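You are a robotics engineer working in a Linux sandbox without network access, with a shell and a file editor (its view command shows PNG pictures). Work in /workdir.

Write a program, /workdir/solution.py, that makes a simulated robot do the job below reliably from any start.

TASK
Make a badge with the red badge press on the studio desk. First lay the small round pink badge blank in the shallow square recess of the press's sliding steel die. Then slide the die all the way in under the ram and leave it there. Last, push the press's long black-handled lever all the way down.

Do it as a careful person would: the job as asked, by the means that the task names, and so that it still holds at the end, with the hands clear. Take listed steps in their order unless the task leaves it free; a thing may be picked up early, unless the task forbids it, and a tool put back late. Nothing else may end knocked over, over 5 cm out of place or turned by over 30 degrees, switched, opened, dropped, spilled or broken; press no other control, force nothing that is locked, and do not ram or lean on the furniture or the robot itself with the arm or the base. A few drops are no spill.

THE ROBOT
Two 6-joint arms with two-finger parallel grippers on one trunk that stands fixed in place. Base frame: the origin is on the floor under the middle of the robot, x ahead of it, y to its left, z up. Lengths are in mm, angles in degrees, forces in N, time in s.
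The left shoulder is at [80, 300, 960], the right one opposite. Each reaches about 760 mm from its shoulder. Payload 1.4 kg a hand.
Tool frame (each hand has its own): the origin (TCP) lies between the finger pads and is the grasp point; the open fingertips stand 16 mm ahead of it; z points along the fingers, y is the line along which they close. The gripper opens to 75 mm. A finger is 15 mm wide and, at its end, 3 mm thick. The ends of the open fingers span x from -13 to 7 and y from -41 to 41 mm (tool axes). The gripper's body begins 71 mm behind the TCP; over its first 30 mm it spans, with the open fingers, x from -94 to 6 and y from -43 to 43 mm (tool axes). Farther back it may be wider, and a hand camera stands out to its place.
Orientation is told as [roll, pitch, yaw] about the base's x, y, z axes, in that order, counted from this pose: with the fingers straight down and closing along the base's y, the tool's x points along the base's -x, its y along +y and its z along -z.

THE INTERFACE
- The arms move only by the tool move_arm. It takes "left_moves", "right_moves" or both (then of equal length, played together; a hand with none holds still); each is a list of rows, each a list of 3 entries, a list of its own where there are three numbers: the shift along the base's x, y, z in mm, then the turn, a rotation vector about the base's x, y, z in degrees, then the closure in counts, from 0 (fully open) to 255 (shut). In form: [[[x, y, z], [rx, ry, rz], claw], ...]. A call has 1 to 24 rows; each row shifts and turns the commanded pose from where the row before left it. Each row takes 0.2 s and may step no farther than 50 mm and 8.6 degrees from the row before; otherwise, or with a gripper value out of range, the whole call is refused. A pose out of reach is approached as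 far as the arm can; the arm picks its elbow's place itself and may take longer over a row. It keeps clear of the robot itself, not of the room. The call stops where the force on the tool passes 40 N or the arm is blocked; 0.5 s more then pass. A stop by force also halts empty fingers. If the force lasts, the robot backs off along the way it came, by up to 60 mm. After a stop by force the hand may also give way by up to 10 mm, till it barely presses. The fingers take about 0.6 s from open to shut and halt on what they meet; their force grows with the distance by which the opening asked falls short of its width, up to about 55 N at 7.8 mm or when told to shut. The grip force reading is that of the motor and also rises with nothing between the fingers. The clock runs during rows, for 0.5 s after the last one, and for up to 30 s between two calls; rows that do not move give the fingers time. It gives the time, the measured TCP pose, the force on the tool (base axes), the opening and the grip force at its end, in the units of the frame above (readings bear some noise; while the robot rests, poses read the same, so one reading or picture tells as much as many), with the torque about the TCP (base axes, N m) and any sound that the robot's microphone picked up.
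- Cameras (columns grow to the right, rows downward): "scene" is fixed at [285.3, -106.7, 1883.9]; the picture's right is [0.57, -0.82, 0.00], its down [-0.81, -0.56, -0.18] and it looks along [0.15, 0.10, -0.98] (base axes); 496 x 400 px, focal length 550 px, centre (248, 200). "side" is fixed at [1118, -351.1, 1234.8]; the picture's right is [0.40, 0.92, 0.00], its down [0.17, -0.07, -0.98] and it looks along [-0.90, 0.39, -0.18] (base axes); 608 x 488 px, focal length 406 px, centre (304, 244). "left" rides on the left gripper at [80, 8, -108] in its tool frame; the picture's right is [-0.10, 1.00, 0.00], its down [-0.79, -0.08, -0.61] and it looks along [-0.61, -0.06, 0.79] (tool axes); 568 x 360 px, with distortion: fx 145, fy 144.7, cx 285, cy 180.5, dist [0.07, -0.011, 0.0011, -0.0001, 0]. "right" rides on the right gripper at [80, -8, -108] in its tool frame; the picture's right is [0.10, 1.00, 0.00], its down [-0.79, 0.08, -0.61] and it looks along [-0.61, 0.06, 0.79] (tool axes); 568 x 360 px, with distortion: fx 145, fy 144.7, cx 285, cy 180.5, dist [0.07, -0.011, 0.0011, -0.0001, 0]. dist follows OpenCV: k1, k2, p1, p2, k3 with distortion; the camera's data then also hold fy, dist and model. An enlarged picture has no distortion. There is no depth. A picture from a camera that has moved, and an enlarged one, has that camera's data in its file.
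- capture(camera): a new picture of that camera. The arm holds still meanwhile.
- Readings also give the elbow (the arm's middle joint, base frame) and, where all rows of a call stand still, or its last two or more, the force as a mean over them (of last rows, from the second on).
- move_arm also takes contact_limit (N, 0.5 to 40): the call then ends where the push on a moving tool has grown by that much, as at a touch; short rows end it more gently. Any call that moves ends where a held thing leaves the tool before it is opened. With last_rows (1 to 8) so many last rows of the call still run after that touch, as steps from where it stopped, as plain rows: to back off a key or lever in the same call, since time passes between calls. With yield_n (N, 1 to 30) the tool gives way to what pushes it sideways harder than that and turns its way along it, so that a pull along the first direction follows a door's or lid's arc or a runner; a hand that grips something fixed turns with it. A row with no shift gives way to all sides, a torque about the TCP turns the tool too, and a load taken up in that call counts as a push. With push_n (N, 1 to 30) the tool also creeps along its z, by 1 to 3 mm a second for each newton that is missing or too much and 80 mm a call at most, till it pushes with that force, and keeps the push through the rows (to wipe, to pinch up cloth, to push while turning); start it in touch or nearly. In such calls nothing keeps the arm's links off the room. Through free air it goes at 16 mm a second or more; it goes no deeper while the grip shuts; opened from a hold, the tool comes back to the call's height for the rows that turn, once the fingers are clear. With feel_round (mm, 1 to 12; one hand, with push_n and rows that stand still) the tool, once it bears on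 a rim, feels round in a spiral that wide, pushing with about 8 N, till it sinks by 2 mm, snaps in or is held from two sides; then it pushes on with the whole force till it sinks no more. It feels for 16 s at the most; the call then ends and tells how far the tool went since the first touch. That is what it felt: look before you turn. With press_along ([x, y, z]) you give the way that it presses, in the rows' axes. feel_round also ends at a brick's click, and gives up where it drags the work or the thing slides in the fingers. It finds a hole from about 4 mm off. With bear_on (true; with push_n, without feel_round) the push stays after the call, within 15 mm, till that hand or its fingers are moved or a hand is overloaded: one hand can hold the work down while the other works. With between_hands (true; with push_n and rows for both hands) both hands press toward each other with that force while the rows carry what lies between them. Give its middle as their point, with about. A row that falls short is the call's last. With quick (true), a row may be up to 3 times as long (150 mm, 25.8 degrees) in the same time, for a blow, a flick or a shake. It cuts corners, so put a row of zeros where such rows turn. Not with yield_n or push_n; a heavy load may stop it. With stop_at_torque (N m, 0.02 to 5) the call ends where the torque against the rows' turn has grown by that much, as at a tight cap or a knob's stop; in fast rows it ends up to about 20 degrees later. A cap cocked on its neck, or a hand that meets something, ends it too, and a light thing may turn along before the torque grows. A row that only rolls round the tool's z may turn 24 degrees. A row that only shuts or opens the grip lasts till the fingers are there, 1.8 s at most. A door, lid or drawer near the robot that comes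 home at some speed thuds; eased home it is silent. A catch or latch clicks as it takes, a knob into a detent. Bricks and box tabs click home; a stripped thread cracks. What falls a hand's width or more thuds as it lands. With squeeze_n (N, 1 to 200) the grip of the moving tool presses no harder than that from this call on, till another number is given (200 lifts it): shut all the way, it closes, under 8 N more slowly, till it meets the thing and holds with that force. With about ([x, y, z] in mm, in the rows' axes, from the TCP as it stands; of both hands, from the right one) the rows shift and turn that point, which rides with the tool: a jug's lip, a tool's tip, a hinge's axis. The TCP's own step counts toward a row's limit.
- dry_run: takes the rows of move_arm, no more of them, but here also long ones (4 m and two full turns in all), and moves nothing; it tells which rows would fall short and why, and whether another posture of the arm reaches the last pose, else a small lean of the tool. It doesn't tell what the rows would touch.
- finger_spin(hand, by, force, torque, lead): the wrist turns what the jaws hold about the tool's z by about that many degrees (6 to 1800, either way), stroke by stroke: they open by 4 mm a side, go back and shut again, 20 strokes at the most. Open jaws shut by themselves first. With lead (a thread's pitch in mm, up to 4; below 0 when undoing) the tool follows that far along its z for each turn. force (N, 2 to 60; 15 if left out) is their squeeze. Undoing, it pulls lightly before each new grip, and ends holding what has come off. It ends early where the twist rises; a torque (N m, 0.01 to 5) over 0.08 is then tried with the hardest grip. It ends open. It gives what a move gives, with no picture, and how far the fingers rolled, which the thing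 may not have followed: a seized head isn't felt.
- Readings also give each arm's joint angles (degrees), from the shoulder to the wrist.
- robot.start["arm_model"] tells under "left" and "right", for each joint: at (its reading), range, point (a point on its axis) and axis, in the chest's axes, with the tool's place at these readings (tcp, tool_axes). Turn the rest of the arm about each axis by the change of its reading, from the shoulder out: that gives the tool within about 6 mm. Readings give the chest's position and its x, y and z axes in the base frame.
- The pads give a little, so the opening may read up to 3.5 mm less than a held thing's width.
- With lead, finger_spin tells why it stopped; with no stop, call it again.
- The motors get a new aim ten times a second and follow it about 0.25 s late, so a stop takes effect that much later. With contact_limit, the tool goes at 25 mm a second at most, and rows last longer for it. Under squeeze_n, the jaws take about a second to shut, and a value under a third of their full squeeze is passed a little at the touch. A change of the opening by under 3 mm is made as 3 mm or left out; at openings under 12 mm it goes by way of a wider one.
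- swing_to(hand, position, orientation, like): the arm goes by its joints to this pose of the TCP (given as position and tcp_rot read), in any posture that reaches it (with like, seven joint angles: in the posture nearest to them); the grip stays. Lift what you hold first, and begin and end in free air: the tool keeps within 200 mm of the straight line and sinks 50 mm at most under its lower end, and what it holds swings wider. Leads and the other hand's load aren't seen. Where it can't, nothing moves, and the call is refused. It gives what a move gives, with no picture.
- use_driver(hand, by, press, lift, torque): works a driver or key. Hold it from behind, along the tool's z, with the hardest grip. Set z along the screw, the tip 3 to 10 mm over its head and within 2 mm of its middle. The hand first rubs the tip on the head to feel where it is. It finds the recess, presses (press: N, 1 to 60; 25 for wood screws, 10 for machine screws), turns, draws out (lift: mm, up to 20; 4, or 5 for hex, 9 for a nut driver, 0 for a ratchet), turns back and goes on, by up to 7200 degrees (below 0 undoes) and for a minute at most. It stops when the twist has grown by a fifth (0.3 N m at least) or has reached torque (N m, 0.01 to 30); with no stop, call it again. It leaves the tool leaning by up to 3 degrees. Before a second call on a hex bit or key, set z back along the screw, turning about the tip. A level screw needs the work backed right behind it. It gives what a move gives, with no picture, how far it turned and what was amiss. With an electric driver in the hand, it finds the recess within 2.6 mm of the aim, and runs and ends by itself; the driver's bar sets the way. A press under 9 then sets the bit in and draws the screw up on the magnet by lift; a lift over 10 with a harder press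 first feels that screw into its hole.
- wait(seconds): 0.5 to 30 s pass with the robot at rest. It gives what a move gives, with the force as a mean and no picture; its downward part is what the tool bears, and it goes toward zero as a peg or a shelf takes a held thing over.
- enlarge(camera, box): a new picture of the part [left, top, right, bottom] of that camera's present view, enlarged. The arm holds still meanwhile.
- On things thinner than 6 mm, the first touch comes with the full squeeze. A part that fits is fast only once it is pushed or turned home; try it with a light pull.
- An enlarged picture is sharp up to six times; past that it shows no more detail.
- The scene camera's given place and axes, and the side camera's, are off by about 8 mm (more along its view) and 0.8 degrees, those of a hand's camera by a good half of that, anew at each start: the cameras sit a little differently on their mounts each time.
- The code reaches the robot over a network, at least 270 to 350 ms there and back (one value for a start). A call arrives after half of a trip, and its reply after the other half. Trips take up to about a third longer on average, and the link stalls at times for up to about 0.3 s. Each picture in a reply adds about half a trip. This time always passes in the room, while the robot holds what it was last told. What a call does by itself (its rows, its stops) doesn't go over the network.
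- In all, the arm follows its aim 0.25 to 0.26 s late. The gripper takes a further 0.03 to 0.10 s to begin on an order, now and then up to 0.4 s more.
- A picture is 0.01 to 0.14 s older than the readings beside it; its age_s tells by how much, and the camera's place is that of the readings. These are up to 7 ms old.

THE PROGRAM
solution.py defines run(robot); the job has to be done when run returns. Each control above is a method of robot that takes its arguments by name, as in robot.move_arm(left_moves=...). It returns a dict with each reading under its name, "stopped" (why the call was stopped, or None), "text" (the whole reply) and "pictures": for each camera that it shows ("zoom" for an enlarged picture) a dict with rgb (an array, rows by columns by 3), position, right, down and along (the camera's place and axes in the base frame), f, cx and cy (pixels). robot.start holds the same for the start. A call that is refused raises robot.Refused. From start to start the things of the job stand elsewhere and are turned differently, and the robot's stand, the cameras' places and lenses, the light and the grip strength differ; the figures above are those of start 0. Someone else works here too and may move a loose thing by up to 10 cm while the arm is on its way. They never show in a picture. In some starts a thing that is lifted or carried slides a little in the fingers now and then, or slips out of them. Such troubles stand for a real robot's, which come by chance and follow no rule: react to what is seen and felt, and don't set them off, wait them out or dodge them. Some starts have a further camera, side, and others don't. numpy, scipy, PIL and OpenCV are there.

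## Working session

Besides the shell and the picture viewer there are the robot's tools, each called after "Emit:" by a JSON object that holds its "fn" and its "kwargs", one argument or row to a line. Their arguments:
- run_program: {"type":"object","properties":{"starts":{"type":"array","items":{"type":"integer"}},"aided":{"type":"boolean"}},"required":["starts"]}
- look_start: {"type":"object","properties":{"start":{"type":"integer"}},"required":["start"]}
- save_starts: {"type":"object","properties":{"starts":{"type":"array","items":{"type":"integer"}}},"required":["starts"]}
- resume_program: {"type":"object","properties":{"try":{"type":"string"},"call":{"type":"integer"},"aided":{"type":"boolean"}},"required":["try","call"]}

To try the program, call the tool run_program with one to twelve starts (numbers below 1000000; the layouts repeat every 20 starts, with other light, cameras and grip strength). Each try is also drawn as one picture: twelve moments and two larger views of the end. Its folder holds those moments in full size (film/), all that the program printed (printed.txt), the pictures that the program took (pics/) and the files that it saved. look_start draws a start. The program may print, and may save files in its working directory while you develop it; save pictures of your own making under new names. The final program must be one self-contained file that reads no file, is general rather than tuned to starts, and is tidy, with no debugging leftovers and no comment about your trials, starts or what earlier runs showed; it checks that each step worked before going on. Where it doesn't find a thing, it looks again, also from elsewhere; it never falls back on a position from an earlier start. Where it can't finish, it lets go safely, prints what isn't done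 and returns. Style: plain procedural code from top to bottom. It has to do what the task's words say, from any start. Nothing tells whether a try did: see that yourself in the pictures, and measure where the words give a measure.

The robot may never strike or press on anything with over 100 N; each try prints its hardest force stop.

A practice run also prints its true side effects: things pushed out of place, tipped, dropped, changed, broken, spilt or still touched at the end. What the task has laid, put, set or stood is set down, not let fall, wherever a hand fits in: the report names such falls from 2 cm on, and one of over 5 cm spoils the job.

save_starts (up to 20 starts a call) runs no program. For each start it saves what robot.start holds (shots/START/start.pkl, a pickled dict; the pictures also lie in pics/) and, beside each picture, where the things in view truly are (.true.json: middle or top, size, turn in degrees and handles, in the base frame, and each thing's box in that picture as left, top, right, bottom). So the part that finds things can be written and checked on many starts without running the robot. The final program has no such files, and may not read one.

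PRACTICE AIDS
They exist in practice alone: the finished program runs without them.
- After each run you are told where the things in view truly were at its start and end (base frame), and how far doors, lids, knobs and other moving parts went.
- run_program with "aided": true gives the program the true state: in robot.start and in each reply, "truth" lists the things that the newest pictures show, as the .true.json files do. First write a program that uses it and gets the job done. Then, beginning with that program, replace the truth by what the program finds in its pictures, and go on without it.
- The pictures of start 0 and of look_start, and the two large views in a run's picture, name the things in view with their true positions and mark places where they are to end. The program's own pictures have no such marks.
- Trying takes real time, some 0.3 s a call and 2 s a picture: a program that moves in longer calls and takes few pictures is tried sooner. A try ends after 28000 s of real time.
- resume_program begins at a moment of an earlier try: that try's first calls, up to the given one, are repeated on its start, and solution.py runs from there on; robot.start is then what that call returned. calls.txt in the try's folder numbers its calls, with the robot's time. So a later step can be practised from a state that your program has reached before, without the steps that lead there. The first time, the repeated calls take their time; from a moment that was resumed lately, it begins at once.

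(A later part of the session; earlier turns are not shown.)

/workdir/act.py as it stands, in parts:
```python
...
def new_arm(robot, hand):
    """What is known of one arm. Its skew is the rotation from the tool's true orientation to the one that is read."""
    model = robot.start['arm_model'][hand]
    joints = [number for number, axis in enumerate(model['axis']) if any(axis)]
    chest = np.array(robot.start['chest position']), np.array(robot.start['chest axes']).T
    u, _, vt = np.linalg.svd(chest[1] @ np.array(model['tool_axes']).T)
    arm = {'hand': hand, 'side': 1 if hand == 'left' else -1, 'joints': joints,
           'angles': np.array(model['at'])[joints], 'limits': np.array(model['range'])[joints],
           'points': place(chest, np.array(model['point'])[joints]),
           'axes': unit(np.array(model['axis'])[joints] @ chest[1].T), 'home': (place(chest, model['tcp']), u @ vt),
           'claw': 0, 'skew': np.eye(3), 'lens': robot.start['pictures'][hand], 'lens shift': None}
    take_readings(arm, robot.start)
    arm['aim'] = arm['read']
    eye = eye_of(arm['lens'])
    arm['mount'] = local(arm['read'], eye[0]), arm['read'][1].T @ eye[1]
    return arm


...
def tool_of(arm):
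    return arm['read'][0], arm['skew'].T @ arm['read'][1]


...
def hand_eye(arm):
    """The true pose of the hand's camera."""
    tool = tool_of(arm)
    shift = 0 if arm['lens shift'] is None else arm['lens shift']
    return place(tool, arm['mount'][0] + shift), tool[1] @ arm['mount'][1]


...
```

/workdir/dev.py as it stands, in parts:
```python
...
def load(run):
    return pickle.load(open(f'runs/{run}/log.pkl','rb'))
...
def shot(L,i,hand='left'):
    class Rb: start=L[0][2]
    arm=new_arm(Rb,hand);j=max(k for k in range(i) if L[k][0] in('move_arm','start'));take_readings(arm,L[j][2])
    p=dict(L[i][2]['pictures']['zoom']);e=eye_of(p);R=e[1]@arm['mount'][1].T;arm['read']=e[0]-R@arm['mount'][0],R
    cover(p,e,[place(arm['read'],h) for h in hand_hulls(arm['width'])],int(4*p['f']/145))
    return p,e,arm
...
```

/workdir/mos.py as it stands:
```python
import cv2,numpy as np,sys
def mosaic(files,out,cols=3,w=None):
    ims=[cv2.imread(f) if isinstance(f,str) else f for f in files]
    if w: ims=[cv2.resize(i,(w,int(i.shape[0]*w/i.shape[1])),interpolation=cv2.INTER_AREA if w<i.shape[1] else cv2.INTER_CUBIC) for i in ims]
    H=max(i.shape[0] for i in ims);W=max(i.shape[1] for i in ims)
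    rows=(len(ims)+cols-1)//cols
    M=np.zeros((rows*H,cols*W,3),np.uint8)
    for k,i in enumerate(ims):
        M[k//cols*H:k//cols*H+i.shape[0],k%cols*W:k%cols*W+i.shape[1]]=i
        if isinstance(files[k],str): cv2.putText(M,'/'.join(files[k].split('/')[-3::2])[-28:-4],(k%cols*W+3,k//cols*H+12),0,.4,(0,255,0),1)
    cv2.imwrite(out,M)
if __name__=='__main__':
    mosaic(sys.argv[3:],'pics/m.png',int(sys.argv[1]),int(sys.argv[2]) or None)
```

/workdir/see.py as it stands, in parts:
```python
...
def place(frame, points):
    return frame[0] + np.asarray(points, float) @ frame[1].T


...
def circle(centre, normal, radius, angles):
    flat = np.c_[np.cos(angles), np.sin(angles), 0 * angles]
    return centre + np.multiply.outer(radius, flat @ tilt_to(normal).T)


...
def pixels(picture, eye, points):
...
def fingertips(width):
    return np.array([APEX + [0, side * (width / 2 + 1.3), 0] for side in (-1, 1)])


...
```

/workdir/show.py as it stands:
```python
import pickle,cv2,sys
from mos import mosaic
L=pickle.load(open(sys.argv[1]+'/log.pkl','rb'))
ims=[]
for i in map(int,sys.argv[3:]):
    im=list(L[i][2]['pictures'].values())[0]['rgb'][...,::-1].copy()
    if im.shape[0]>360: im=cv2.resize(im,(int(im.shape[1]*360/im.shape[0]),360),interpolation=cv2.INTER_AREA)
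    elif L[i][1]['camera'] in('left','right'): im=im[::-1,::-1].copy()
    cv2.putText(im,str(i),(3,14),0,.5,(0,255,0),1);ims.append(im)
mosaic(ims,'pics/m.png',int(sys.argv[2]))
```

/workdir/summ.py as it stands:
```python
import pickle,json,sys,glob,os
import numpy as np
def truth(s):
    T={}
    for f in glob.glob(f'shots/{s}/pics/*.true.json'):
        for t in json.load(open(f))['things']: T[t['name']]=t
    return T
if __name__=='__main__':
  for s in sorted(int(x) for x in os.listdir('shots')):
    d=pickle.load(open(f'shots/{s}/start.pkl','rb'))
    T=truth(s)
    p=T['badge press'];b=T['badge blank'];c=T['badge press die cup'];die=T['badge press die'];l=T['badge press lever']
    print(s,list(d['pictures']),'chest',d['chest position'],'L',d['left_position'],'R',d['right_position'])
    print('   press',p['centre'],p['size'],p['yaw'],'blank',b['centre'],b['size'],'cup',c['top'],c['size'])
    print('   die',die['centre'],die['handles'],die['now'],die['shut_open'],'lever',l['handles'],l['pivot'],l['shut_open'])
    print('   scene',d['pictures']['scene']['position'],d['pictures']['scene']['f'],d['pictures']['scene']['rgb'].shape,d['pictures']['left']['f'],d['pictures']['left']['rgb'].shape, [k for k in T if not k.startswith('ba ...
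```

```bash
cd /workdir && cat > lg.sh <<'E'
#!/bin/sh
# compact log view: lg.sh run [from] [to]
grep -v " ring \| station " runs/$1/out.txt | sed 's/\[5[0-9][0-9].0, -[0-9]*.0, 840.0\]//; s/left hand out of reach, approached as far as the arm can/OOR/; s/; the commanded pose is now the measured one//; s/\.0,/,/g; s/ press span / P/; s/ share//' | awk -v a=${2:-0} -v b=${3:-9999} '{n=substr($1,2)+0; if(n>=a && n<=b) print}' | cut -c1-130
E
chmod +x lg.sh; ./lg.sh 016_start12 0 110
```

```text
#1 afar scene [534.70 -165.09 749.91] 0.92
#3 blank afar scene [572.81 11.94 753.18] 1.00
#4   truth 7.70 [562, 6, 747.0] 0 0.00 -0.00 
#4 travel [-117.97 11.02 132.18] miss [2.51 0.17 3.61]
#5 P10 0.90 slide 0.60 shift [11.46 -27.61 13.77] turn [-3.71 -3.33 -0.33]
#7 travel [-108.36 150.15 66.41] miss [0.84 -0.36 3.60]
#11 tips True True
#11 lens [2.61 -1.71 5.58 -0.35] res [1.08 -0.22 -1.02 -0.13 -0.42 0.19 0.36 0.16]
#12 seat [-16.98 160.96 -42.46] tilt 0.93
#12 pick -31.22 28.00 askew False
#13   truth 18.90 [625, 26, 747.0] 0 0.00 -0.00 
#14   truth 21.40 [655, 35, 747.0] 0 0.00 -0.00 
#17 blank afar scene [435.69 -95.28 577.67] 0.29
#18 blank afar scene [430.46 -92.15 712.47] 0.21
#19 blank afar scene [474.95 -55.68 574.16] 0.29
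#21 blank afar left [655.96 23.06 760.29] 1.00
#23 travel [-70.28 236.72 66.18] miss [-6.48 2.29 -17.47]
#24 seat [34.05 251.27 -38.39] tilt 1.65
#24 pick -24.65 38.00 askew False
#28 grasp error [5.12 -0.65 19.98] slope -1.34
#30 grasp error [7.41 -3.81 11.19] slope -0.20
#32 grasp error [5.62 -4.24 10.27] slope 0.05
#34 grasp error [-1.08 -7.72 0.06] slope -0.51
#35   !! ['stopped in row 3 (left hand): the force on the tool passed its limit at 40 N (the readings are from after the stop); th
#35   truth 46.90 [655, 34, 747.0] 0 0.00 -0.00 
#36 grasp error [-1.43 -7.68 -0.54] slope -0.66
#37   !! ['stopped in row 3 (left hand): the force on the tool passed its limit at 40 N (the readings are from after the stop); th
#38 grasp error [2.66 -7.51 1.64] slope -0.47
#40 grasp error [-0.58 -6.99 -0.45] slope -0.20
#42 grasp error [-1.38 -6.44 0.13] slope -0.46
#43   truth 60.10 [655, 35, 747.0] 0 0.00 -0.00 
#43 closed 0.00
#45   !! ['stopped in row 3 (left hand): the force on the tool passed its limit at 40 N (the readings are from after the stop); th
#47 blank afar scene [434.69 -94.10 610.64] 0.25
#48 blank afar scene [436.02 -94.57 585.85] 0.24
#49 blank afar scene [474.87 -55.60 573.54] 0.34
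#51 blank afar left [670.67 18.78 767.12] 1.00
#52   !! ['OOR: row 2 (row 2: the arm is stretched; short by 11.0 mm and 0.0 degrees)', 'stopped in row 3 (left hand): the force o
#53 travel [-43.62 250.69 65.57] miss [-8.47 1.98 -20.56]
#56 blank afar scene [435.73 -94.21 591.62] 0.23
#57 blank afar scene [436.00 -94.59 584.95] 0.25
#58 blank afar scene [474.73 -55.61 572.97] 0.33
#60 blank afar left [661.83 23.63 765.58] 1.00
#62 travel [-56.42 246.84 65.92] miss [1.34 -0.48 4.39]
#63 seat [32.71 250.30 -35.85] tilt 0.13
#63 pick -24.69 36.00 askew False
#65   !! ['stopped in row 2 (left hand): the force on the tool passed its limit at 40 N (the readings are from after the stop); th
#66   !! ['stopped in row 3 (left hand): the force on the tool passed its limit at 40 N (the readings are from after the stop); th
#67 grasp error [-4.88 -5.61 31.30] slope 0.43
#68   !! ['OOR: row 2 (row 2: the arm is stretched; short by 11.0 mm and 1.0 degrees)', 'stopped in row 3 (left hand): the force o
#69 grasp error [-14.76 -7.45 16.96] slope 0.38
#70   !! ['OOR: row 2 (row 2: the arm is stretched; short by 21.0 mm and 3.0 degrees)', 'stopped in row 3 (left hand): the force o
#71 grasp error [-30.20 -10.28 3.32] slope 0.46
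#72   !! ['OOR: row 2 (row 2: the arm is stretched; short by 9.0 mm and 1.0 degrees)', 'stopped in row 3 (left hand): the force on
#73 grasp error [-32.58 -10.34 11.54] slope -0.04
#74   !! ['OOR: row 3 (row 3: the arm is stretched; short by 14.0 mm and 2.0 degrees)', 'stopped in row 4 (left hand): the force o
#75 grasp error [-14.08 -10.20 13.61] slope -0.07
#76   !! ['OOR: row 2 (row 2: the arm is stretched; short by 17.0 mm and 3.0 degrees)', 'stopped in row 3 (left hand): the force o
#77 grasp error [-22.80 -10.27 1.10] slope -0.22
#78   !! ['OOR: row 3 (row 3: the arm is stretched; short by 22.0 mm and 3.0 degrees)', 'stopped in row 3 (left hand): the force o
#79 grasp error [-28.63 -10.29 -0.17] slope -0.36
#80   !! ['OOR: row 2 (row 2: the arm is stretched; short by 10.0 mm and 2.0 degrees)', 'stopped in row 3 (left hand): the force o
#81 grasp error [-26.14 -10.34 2.57] slope -0.46
#82   truth 104.20 [655, 33, 747.0] 0 0.00 -0.00 
#82 closed 0.90
#83   truth 105.70 [656, 33, 747.0] 0 0.00 -0.00 
#86 blank afar scene [435.69 -94.58 588.56] 0.23
#87 blank afar scene [434.54 -92.99 627.52] 0.16
#88 blank afar scene [474.30 -55.76 582.48] 0.30
#90 blank afar left [667.73 16.52 760.92] 1.00
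#91   !! ['stopped in row 2 (left hand): the force on the tool passed its limit at 40 N (the readings are from after the stop); th
#92 travel [-55.36 243.22 65.76] miss [-0.97 -1.86 1.86]
#93 seat [11.27 241.31 -69.67] tilt 3.92
#93 pick -24.79 32.00 askew False
#96   !! ['stopped in row 2 (left hand): the force on the tool passed its limit at 40 N (the readings are from after the stop); th
#100 blank afar scene [435.04 -94.75 595.62] 0.25
#101 blank afar scene [436.24 -94.81 577.40] 0.22
#102 blank afar scene [475.81 -55.44 559.09] 0.34
#104 blank afar left [666.86 19.75 762.09] 1.00
#105   !! ['stopped in row 3 (left hand): the force on the tool passed its limit at 40 N (the readings are from after the stop); t
#106 travel [-57.48 245.20 65.92] miss [-8.25 3.14 -17.21]
#107 seat [28.76 248.00 -55.72] tilt 1.58
#107 pick -24.76 36.00 askew False
#109   !! ['stopped in row 2 (left hand): the force on the tool passed its limit at 40 N (the readings are from after the stop); t
#110   !! ['stopped in row 7 (left hand): the force on the tool passed its limit at 40 N (the readings are from after the stop); t
```

```bash
cd /workdir && python3 show.py runs/016_start12 3 21 24 28 34 42 67; python3 - <<'E'
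import pickle
L=pickle.load(open('runs/016_start12/log.pkl','rb'))
for i in (23,25,27,29,31,33,35,37,52,65):
    r=L[i][2];print(i,r['left_position'],r['left_contact_force'],r['left_joint angles'],r['left_elbow'])
print([x for x in L[35][2]['text'].split('\n') if x.startswith('stop')])
T={t['name']:t for t in L[0][2]['truth']}
for k,t in T.items(): print(k,t.get('centre'),t.get('size'),t.get('yaw'))
E
```

```text
23 [628.8, 32.7, 808.3] [12.5, -5.5, -1.0] [24.5, 71.5, 0.0, 35.8, 36.5, 87.6, 0.7] [306.1, 188.2, 1044.2]
25 [662.2, 21.9, 812.5] [-15.3, 5.6, 1.1] [24.2, 75.5, 0.0, 30.7, 29.7, 87.7, 0.6] [310.9, 187.0, 1026.0]
27 [664.6, 22.0, 795.5] [-4.0, 1.1, 2.6] [24.2, 77.0, 0.0, 31.8, 26.8, 87.9, 0.5] [313.0, 187.1, 1019.9]
29 [664.7, 17.9, 786.1] [-13.2, 5.2, 3.2] [24.8, 78.2, 0.0, 31.6, 25.4, 89.2, 0.1] [313.1, 183.1, 1014.1]
31 [665.3, 17.6, 784.4] [-13.1, 4.4, 4.9] [24.8, 79.3, 0.0, 29.7, 26.5, 89.2, -0.2] [314.0, 183.0, 1009.1]
33 [660.9, 17.0, 773.8] [-17.3, 4.7, 5.3] [24.9, 80.7, 0.0, 28.4, 27.6, 88.6, -0.2] [314.1, 182.0, 1002.9]
35 [660.8, 14.8, 777.0] [-11.5, 5.2, 1.1] [25.0, 80.0, 0.0, 29.3, 27.0, 88.3, -0.3] [313.9, 181.8, 1006.1]
37 [658.5, 12.8, 775.2] [-5.3, 2.1, 0.6] [25.3, 80.2, 0.0, 29.2, 27.4, 88.7, 0.0] [313.0, 180.0, 1005.0]
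52 [641.1, 17.4, 805.1] [0.8, 0.0, -0.9] [25.4, 76.2, 0.0, 28.4, 36.2, 87.9, -0.3] [310.2, 181.0, 1023.0]
65 [661.9, 21.2, 821.4] [-6.1, 2.7, -3.5] [25.2, 75.5, 0.0, 28.6, 31.9, 91.2, -1.6] [309.0, 181.8, 1026.1]
['stops so far: 1, the hardest at 40 N', 'stopped in row 3 (left hand): the force on the tool passed its limit at 40 N (the readings are from after the stop); the commanded pose is now the measured one']
badge blank [562.0, 6.0, 747.0] [39.0, 39.0, 4.0] -161.0
badge press die cup None [41.0, 41.0] -135.0
badge press die [463.0, -110.0, 774.0] None None
badge press lever [522.0, -169.0, 1084.0] None None
badge press ram [548.0, -194.0, 845.0] None None
badge press [523.0, -170.0, 840.0] [150.0, 280.0, 190.0] -135.0
plectrum [319.0, -162.0, 746.0] [23.0, 27.0, 1.0] -135.0
near monitor speaker [764.0, 244.0, 960.0] [200.0, 250.0, 335.0] -14.0
speaker wedge [757.0, 218.0, 781.0] [210.0, 300.0, 72.0] -14.0
keyboard pitch wheel [716.0, -91.0, 804.0] None None
keyboard modulation wheel [731.0, -106.0, 804.0] None None
c two key [748.0, -129.0, 798.0] None None
d two key [761.0, -152.0, 798.0] None None
space bar [732.0, -509.0, 764.0] None None
e two key [784.0, -164.0, 798.0] None None
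f two key [798.0, -178.0, 798.0] None None
```

View /workdir/pics/m.png

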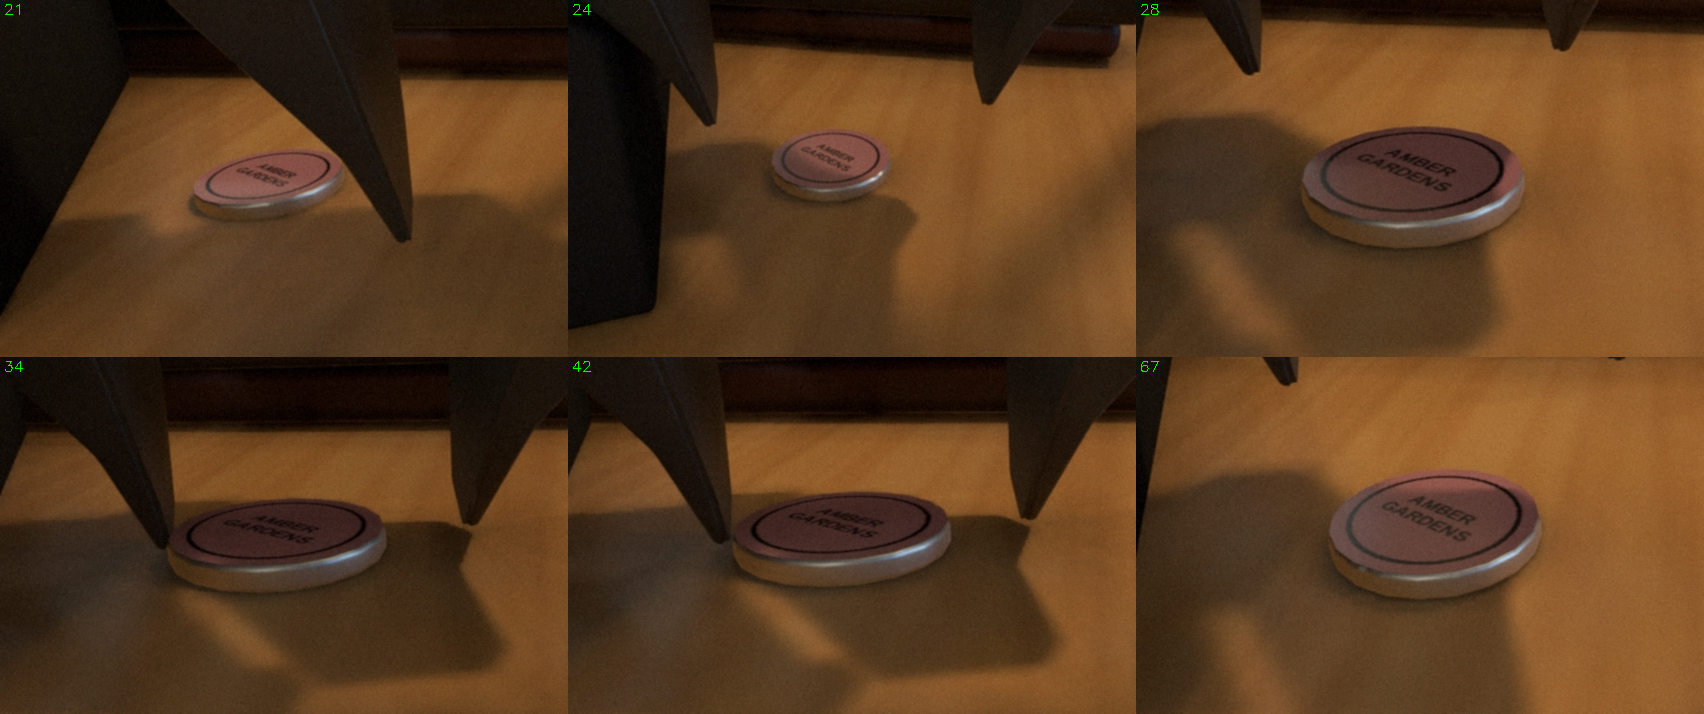

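```bash
cd /workdir && ./lg.sh 016_start12 111 | grep -v "!!\|afar" | cut -c1-110 | awk 'NR>60'
```

```text
#266 held [-4.34 0.00 -0.33] [-1.11 2.19] 36.90
#267 P0 0.91 slide -0.03 shift [0.06 -0.20 -0.05] turn [0.01 0.02 -0.09]
#267 place error [0.04 -0.55] gap 3.42 slope -0.02
#268   truth 321.80 [466, -113, 784.0] 0 0.00 -0.00 
#271 P0 0.95 slide 0.04 shift [0.89 0.30 0.46] turn [0.02 -0.13 0.08]
#272 seat [-0.48 -0.29 0.72] tilt 0.22
#273 travel [-134.05 0.00 97.26] miss [4.13 -1.15 6.68]
#277 knob 15.90 [-131.30 -1.40 46.38]
#278   truth 335.90 [476, -123, 784.0] 0 13.50 -0.00 
#279   truth 337.10 [492, -139, 784.0] 0 36.20 -0.00 
#280   truth 338.10 [506, -153, 784.0] 0 56.50 -0.00 
#281   truth 339.10 [520, -167, 784.0] 0 75.50 -0.00 
#282   truth 340.20 [533, -181, 784.0] 0 95.00 -0.00 
#283   truth 341.30 [548, -195, 784.0] 0 114.90 -0.00 
#284   truth 343.00 [548, -195, 784.0] 0 115.00 -0.00 
#284 stop force 4.21 behind -2.05 off [0.86 -2.05 7.20]
#285 stop force 6.21 behind -2.41 off [1.36 -2.05 7.60]
#286 stop force 8.21 behind -2.69 off [1.56 -2.25 8.40]
#286 home True
#291 travel [-117.97 11.02 132.18] miss [0.55 -0.51 -0.44]
#292 P0 0.68 slide 115.62 shift [-0.11 0.29 -2.98] turn [0.20 0.09 0.05]
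#292 P10 0.68 slide 115.62 shift [-0.11 0.29 -2.98] turn [0.20 0.09 0.05]
#298 fork [10.35 -27.93 375.86] 32.40
#300   truth 370.50 [548, -195, 784.0] 0 115.00 0.80 
#301   truth 372.00 [548, -195, 784.0] 0 115.00 7.70 
#302   truth 373.50 [548, -195, 784.0] 0 115.00 17.00 
#303   truth 374.90 [548, -195, 784.0] 0 115.00 29.10 
#304   truth 376.00 [548, -195, 784.0] 0 115.00 35.20 
#305   truth 377.00 [548, -195, 784.0] 0 115.00 38.70 
#306   truth 378.20 [548, -195, 784.0] 0 115.00 43.50 
#307   truth 379.40 [548, -195, 784.0] 0 115.00 49.40 
#308   truth 381.10 [548, -195, 784.0] 0 115.00 51.00 
#308 stop force 15.19 behind -2.17 off [-9.48 6.56 -1.42]
#309   truth 382.80 [548, -195, 784.0] 0 115.00 51.10 
#309 stop force 17.19 behind -2.66 off [-10.08 5.96 -1.92]
#310 stop force 19.19 behind -3.79 off [-10.68 6.06 -3.02]
#311 stop force 21.19 behind -4.19 off [-10.98 5.66 -3.42]
#311 down True
#312   truth 391.80 [548, -195, 784.0] 0 115.00 8.40 
#313   truth 395.20 [549, -196, 788.0] 2 115.00 -0.00 [526, -172, 844.0]
#314   truth 396.50 [549, -197, 790.0] 3 115.00 -0.00 [527, -174, 848.0]
#315   truth 397.50 [548, -196, 786.0] 1 115.00 -0.00 [525, -172, 843.0]
#316   truth 400.50 [548, -195, 784.0] 0 115.00 -0.00 
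```

```bash
cd /workdir && ./lg.sh 016_start11 0 165 | grep -v "afar scene" | cut -c1-110
```

```text
#4   truth 7.50 [628, 181, 747.0] 0 0.00 -0.00 [629, -134, 840.0]
#6 travel [-120.75 11.98 131.37] miss [0.81 -1.77 1.94]
#7 P10 0.95 slide 0.27 shift [-31.36 -16.22 -11.90] turn [0.61 0.20 -1.03]
#9 travel [-235.95 214.90 65.76] miss [3.11 -1.85 13.23]
#13 tips False True
#14 seat [-147.28 219.34 -39.04] tilt 0.78
#14 pick -11.45 40.00 askew False
#19 tips True True
#19 lens [-8.33 -2.39 13.34 3.23] res [17.75 -33.05 -5.73 10.14 -9.62 17.96 -2.39 4.95]
#21 grasp error [4.58 -1.66 11.35] slope -0.17
#23 grasp error [-2.11 -0.93 0.29] slope 0.20
#25 grasp error [1.57 1.07 0.19] slope 0.04
#26   truth 39.60 [647, 180, 747.0] 0 0.00 -0.00 [629, -134, 840.0]
#26 closed 0.00
#34 blank afar left [642.47 185.07 748.80] 1.00
#36 travel [-227.13 222.80 65.76] miss [1.99 -0.49 8.33]
#40 tips True False
#41 seat [-131.95 232.42 -38.40] tilt 0.05
#41 pick -11.20 40.00 askew False
#46 tips True True
#46 lens [-8.17 -3.05 8.34 0.53] res [1.04 -0.21 -0.80 0.38 -0.39 0.01 0.16 -0.17]
#48 grasp error [-5.69 2.01 14.99] slope 0.09
#50 grasp error [-0.36 0.46 -0.20] slope 0.11
#51   truth 68.60 [648, 182, 747.0] 0 0.00 -0.00 [629, -134, 840.0]
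#51 closed 37.10
#52   truth 70.00 [646, 182, 747.0] 0 0.00 -0.00 [629, -134, 840.0]
#53   truth 71.20 [638, 184, 752.0] 3 0.00 -0.00 [629, -134, 840.0]
#54   truth 72.50 [646, 183, 762.0] 0 0.00 -0.00 [629, -134, 840.0]
#55 held [-3.09 -0.51 -3.07] [0.37 -0.09] 37.10
#56   truth 76.30 [610, -6, 822.0] 2 0.00 -0.00 [629, -134, 840.0]
#57   truth 77.30 [606, -6, 804.0] 1 0.00 -0.00 [629, -134, 840.0]
#58   truth 79.80 [569, -62, 807.0] 1 0.00 -0.00 [629, -134, 840.0]
#59 held [-3.09 -0.50 -3.03] [-0.55 -0.57] 37.10
#60 P0 0.97 slide 0.14 shift [10.12 -7.56 -0.12] turn [-0.36 -0.44 -0.18]
#60 place error [-14.49 8.37] gap 20.31 slope 0.52
#61   !! ['OOR: row 2 (row 2: the arm is stretched; short by 19.0 mm and 3.0 degrees)']
#61   truth 82.30 [574, -76, 812.0] 1 0.00 -0.00 [629, -134, 840.0]
#62 held [-3.07 -0.49 -3.06] [-1.27 0.24] 37.10
#63 P0 0.91 slide 0.22 shift [-4.11 -1.00 -0.48] turn [-0.12 -0.06 0.02]
#63 place error [3.03 3.13] gap 33.46 slope 1.40
#64   truth 86.50 [566, -84, 787.0] 1 0.00 -0.00 [629, -134, 840.0]
#65 held [-3.00 -0.49 -3.21] [0.31 0.50] 37.10
#66 P0 0.96 slide 0.25 shift [-0.28 3.17 0.59] turn [0.10 -0.10 0.39]
#66 place error [-0.28 -9.11] gap 0.31 slope -0.44
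#67   truth 90.70 [572, -83, 787.0] 2 0.20 -0.00 [629, -134, 840.0]
#68 held [-3.21 -0.48 -3.26] [-0.24 1.67] 37.10
#69 P0 0.96 slide 0.37 shift [2.83 1.17 0.46] turn [0.11 0.04 0.03]
#69 place error [2.39 -3.96] gap 0.09 slope 0.25
#70   !! ['OOR: row 2 (row 2: the arm is stretched; short by 26.0 mm and 3.0 degrees)']
#70   truth 93.60 [569, -80, 787.0] 1 -0.00 -0.00 [629, -134, 840.0]
#71 held [-3.23 -0.48 -3.23] [0.15 1.49] 37.10
#72 P0 0.95 slide 0.16 shift [0.91 -0.03 0.50] turn [-0.04 0.00 -0.00]
#72 place error [-1.28 -4.63] gap 0.12 slope 0.01
#73   !! ['OOR: row 2 (row 2: the arm is stretched; short by 20.0 mm and 2.0 degrees)']
#73   truth 96.70 [570, -80, 808.0] 1 -0.00 -0.00 [629, -134, 840.0]
#74 held [-3.20 -0.45 -3.27] [-0.17 1.30] 37.10
#75 P0 0.93 slide 0.18 shift [-3.66 -1.51 -1.54] turn [-0.12 0.04 -0.11]
#75 place error [3.08 -2.51] gap 28.33 slope 0.77
#76   truth 100.90 [566, -78, 787.0] 0 0.00 -0.00 [629, -134, 840.0]
#77 held [-2.86 -0.47 -3.28] [0.03 -0.21] 37.10
#78 P0 0.96 slide 0.17 shift [3.96 1.45 0.76] turn [0.12 0.01 0.09]
#78 place error [-4.88 -4.66] gap 0.55 slope 0.16
#79   !! ['OOR: row 2 (row 2: the arm is stretched; short by 20.0 mm and 3.0 degrees)']
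#79   truth 103.80 [574, -82, 805.0] 1 0.00 -0.00 [629, -134, 840.0]
#81   truth 106.00 [571, -80, 788.0] 1 0.00 -0.00 [629, -134, 840.0]
#82   truth 108.10 [571, -80, 786.0] 5 0.00 -0.00 [629, -134, 840.0]
#83   !! ['OOR: row 3 (row 3: the arm is stretched; short by 8.0 mm and 0.0 degrees)']
#89 blank afar left [580.30 -93.95 785.98] 0.24
#90 blank afar left [571.00 -35.60 809.98] 0.19
#91 blank afar left [883.72 -615.14 705.56] 0.00
#93 blank afar side [581.81 -82.61 781.60] 1.00
#94 travel [-81.70 6.86 98.15] miss [-0.46 1.60 -4.45]
#95 P0 0.95 slide 0.26 shift [0.30 -0.39 -0.17] turn [-0.06 -0.01 0.01]
#96 seat [0.07 -2.54 2.50] tilt 4.57
#96 pick -63.61 42.00 askew False
#100 grasp error [3.33 -3.66 7.64] slope 0.15
#102 grasp error [2.75 0.13 3.48] slope 0.48
#103   truth 132.80 [571, -80, 786.0] 5 0.20 -0.00 [629, -134, 840.0]
#104 grasp error [3.07 0.58 0.89] slope 0.18
#105   truth 135.80 [571, -80, 786.0] 5 0.40 -0.00 [629, -134, 840.0]
#106 grasp error [0.13 0.46 0.93] slope 0.10
#108 grasp error [-2.32 -0.64 1.10] slope -0.09
#109   truth 141.70 [571, -80, 786.0] 5 0.50 -0.00 [629, -134, 840.0]
#110 grasp error [0.11 -0.27 0.93] slope 0.16
#111   truth 144.70 [572, -81, 786.0] 5 1.90 -0.00 [629, -134, 840.0]
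#112 grasp error [1.47 1.09 0.95] slope 0.02
#113   truth 147.60 [573, -80, 786.0] 4 1.90 -0.00 [629, -134, 840.0]
#113 closed 37.10
#114   truth 149.00 [572, -79, 787.0] 5 1.50 -0.00 [629, -134, 840.0]
#115   truth 150.30 [569, -76, 799.0] 5 1.40 -0.00 [629, -134, 840.0]
#116 held [-1.49 -0.42 -3.34] [4.63 2.22] 37.10
#117   truth 151.80 [571, -77, 808.0] 5 1.40 -0.00 [629, -134, 840.0]
#118   truth 152.90 [567, -74, 794.0] 5 1.40 -0.00 [629, -134, 840.0]
#119   truth 153.90 [571, -77, 809.0] 5 1.40 -0.00 [629, -134, 840.0]
#120   truth 155.20 [569, -75, 797.0] 5 1.40 -0.00 [629, -134, 840.0]
#121   truth 156.20 [566, -72, 793.0] 5 1.40 -0.00 [629, -134, 840.0]
#122 held [-1.48 -0.40 -3.34] [4.71 1.69] 37.10
#123 P0 0.96 slide 1.52 shift [0.30 -1.41 0.97] turn [-0.06 -0.04 -0.22]
#123 place error [-11.09 -0.55] gap 7.68 slope -0.68
#124   truth 160.30 [571, -84, 793.0] 4 1.40 -0.00 [629, -134, 840.0]
#125 held [-1.55 -0.40 -3.23] [3.39 2.07] 37.10
#126 P0 0.95 slide 1.57 shift [-0.96 1.71 0.02] turn [0.03 -0.10 0.23]
#126 place error [1.19 -5.00] gap 7.61 slope 0.22
#127   !! ['OOR: row 1 (row 1: the arm is stretched; short by 11.0 mm and 0.0 degrees)']
#127   truth 162.50 [571, -83, 793.0] 4 1.40 -0.00 [629, -134, 840.0]
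#128 held [-1.54 -0.40 -3.24] [3.50 2.08] 37.10
#129 P0 0.94 slide 1.58 shift [0.04 -0.08 -0.03] turn [0.02 -0.00 0.02]
#129 place error [1.05 -4.83] gap 7.62 slope 0.20
#130   truth 166.10 [580, -85, 810.0] 4 1.40 -0.00 [629, -134, 840.0]
#131 held [-1.52 -0.40 -3.28] [2.06 2.89] 37.10
#132 P0 0.92 slide 1.57 shift [-3.16 -0.57 -1.50] turn [0.01 0.13 -0.04]
#132 place error [8.91 0.43] gap 24.52 slope 1.26
#133   truth 169.70 [572, -79, 786.0] 5 1.30 -0.00 [629, -134, 840.0]
#134 held [-1.43 -0.40 -3.29] [3.18 3.30] 37.10
#135 P0 0.97 slide 1.48 shift [3.36 0.82 0.97] turn [0.07 0.03 -0.00]
#135 place error [-1.38 -1.07] gap 0.03 slope -0.01
#136   truth 173.30 [576, -79, 789.0] 4 1.30 -0.00 [629, -134, 840.0]
#137 held [-1.48 -0.41 -3.31] [3.54 2.61] 37.10
#138 P0 0.95 slide 1.47 shift [-3.46 -0.96 -0.81] turn [-0.01 -0.04 0.00]
#138 place error [1.31 1.65] gap 3.50 slope -0.19
#139   truth 176.90 [576, -78, 788.0] 2 1.30 -0.00 [629, -134, 840.0]
#140 held [-1.81 -0.31 -3.12] [0.32 1.59] 37.10
#141 P0 0.96 slide 1.49 shift [1.34 0.11 0.08] turn [0.01 0.02 -0.06]
#141 place error [1.42 2.38] gap 1.70 slope 0.20
#142   truth 180.60 [571, -77, 786.0] 4 1.40 -0.00 [629, -134, 840.0]
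#143 held [-2.10 -0.29 -3.36] [2.55 -2.65] 37.10
#144 P0 0.96 slide 1.55 shift [1.96 -0.03 0.51] turn [-0.01 0.05 -0.03]
#144 place error [-3.13 -0.47] gap 0.01 slope 0.16
#145   truth 184.20 [573, -79, 786.0] 4 1.40 -0.00 [629, -134, 840.0]
#146 held [-2.11 -0.30 -3.36] [2.79 -2.63] 37.10
#147 P0 0.96 slide 1.55 shift [-0.76 0.81 0.03] turn [0.02 -0.06 0.09]
#147 place error [-0.30 -0.88] gap -0.12 slope -0.18
#148   truth 187.90 [573, -78, 786.0] 4 1.50 -0.00 [629, -134, 840.0]
#149 held [-2.11 -0.30 -3.36] [2.98 -2.67] 37.10
#150 P0 0.97 slide 1.70 shift [0.25 -0.31 0.08] turn [-0.03 0.02 -0.01]
#150 place error [-1.74 -0.13] gap -0.12 slope -0.25
#151   truth 191.50 [573, -79, 786.0] 4 1.70 -0.00 [629, -134, 840.0]
#152 held [-2.11 -0.30 -3.35] [2.66 -2.51] 37.10
#153 P0 0.97 slide 1.93 shift [0.28 -0.22 0.05] turn [0.01 -0.04 -0.02]
#153 place error [-0.44 -0.52] gap -0.11 slope -0.11
#154   truth 193.90 [573, -79, 784.0] 0 2.00 -0.00 [629, -134, 840.0]
#156   !! ['OOR: row 1 (row 1: the arm is stretched; short by 11.0 mm and 0.0 degrees)']
#157 P0 0.96 slide 2.17 shift [-0.93 0.37 -0.32] turn [0.01 -0.01 0.07]
#158 seat [-0.81 -0.47 0.79] tilt 0.05
#159   !! ['OOR: row 1 (row 1: the arm is stretched; short by 13.0 mm and 0.0 degrees)']
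#160 travel [-132.01 0.00 97.25] miss [6.54 3.29 0.61]
#163 knob 16.00 [-129.95 0.22 46.71]
#164   truth 207.90 [583, -89, 784.0] 0 15.70 -0.00 [629, -134, 840.0]
#165   truth 208.90 [599, -105, 784.0] 0 37.90 -0.00 [629, -134, 840.0]
```

```bash
cd /workdir && cat > t17.py <<'E'
from dev import *
ims=[]
for run,shift,idx in (('016_start12',[2.61,-1.71,5.58],(9,11,42)),('016_start11',[-8.17,-3.05,8.34],(11,13,17,19,44,50))):
  L=load(run)
  for i in idx:
    p,e,arm=shot(L,i);arm['lens shift']=np.array(shift);eye=hand_eye(arm)
    im=(255*(p['rgb'][...,::-1]/255.)**.7).astype(np.uint8).copy()
    for q in pixels(p,eye,place(tool_of(arm),fingertips(arm['width']))): cv2.circle(im,tuple(np.rint(q).astype(int)),2,(0,255,0),-1)
    im=im[::-1,::-1].copy();cv2.putText(im,f'{i} w{arm["width"]}',(3,14),0,.5,(0,255,0),1);ims.append(im)
mosaic(ims,'pics/m.png',3)
E
python3 t17.py
```

```text
(no output)
```

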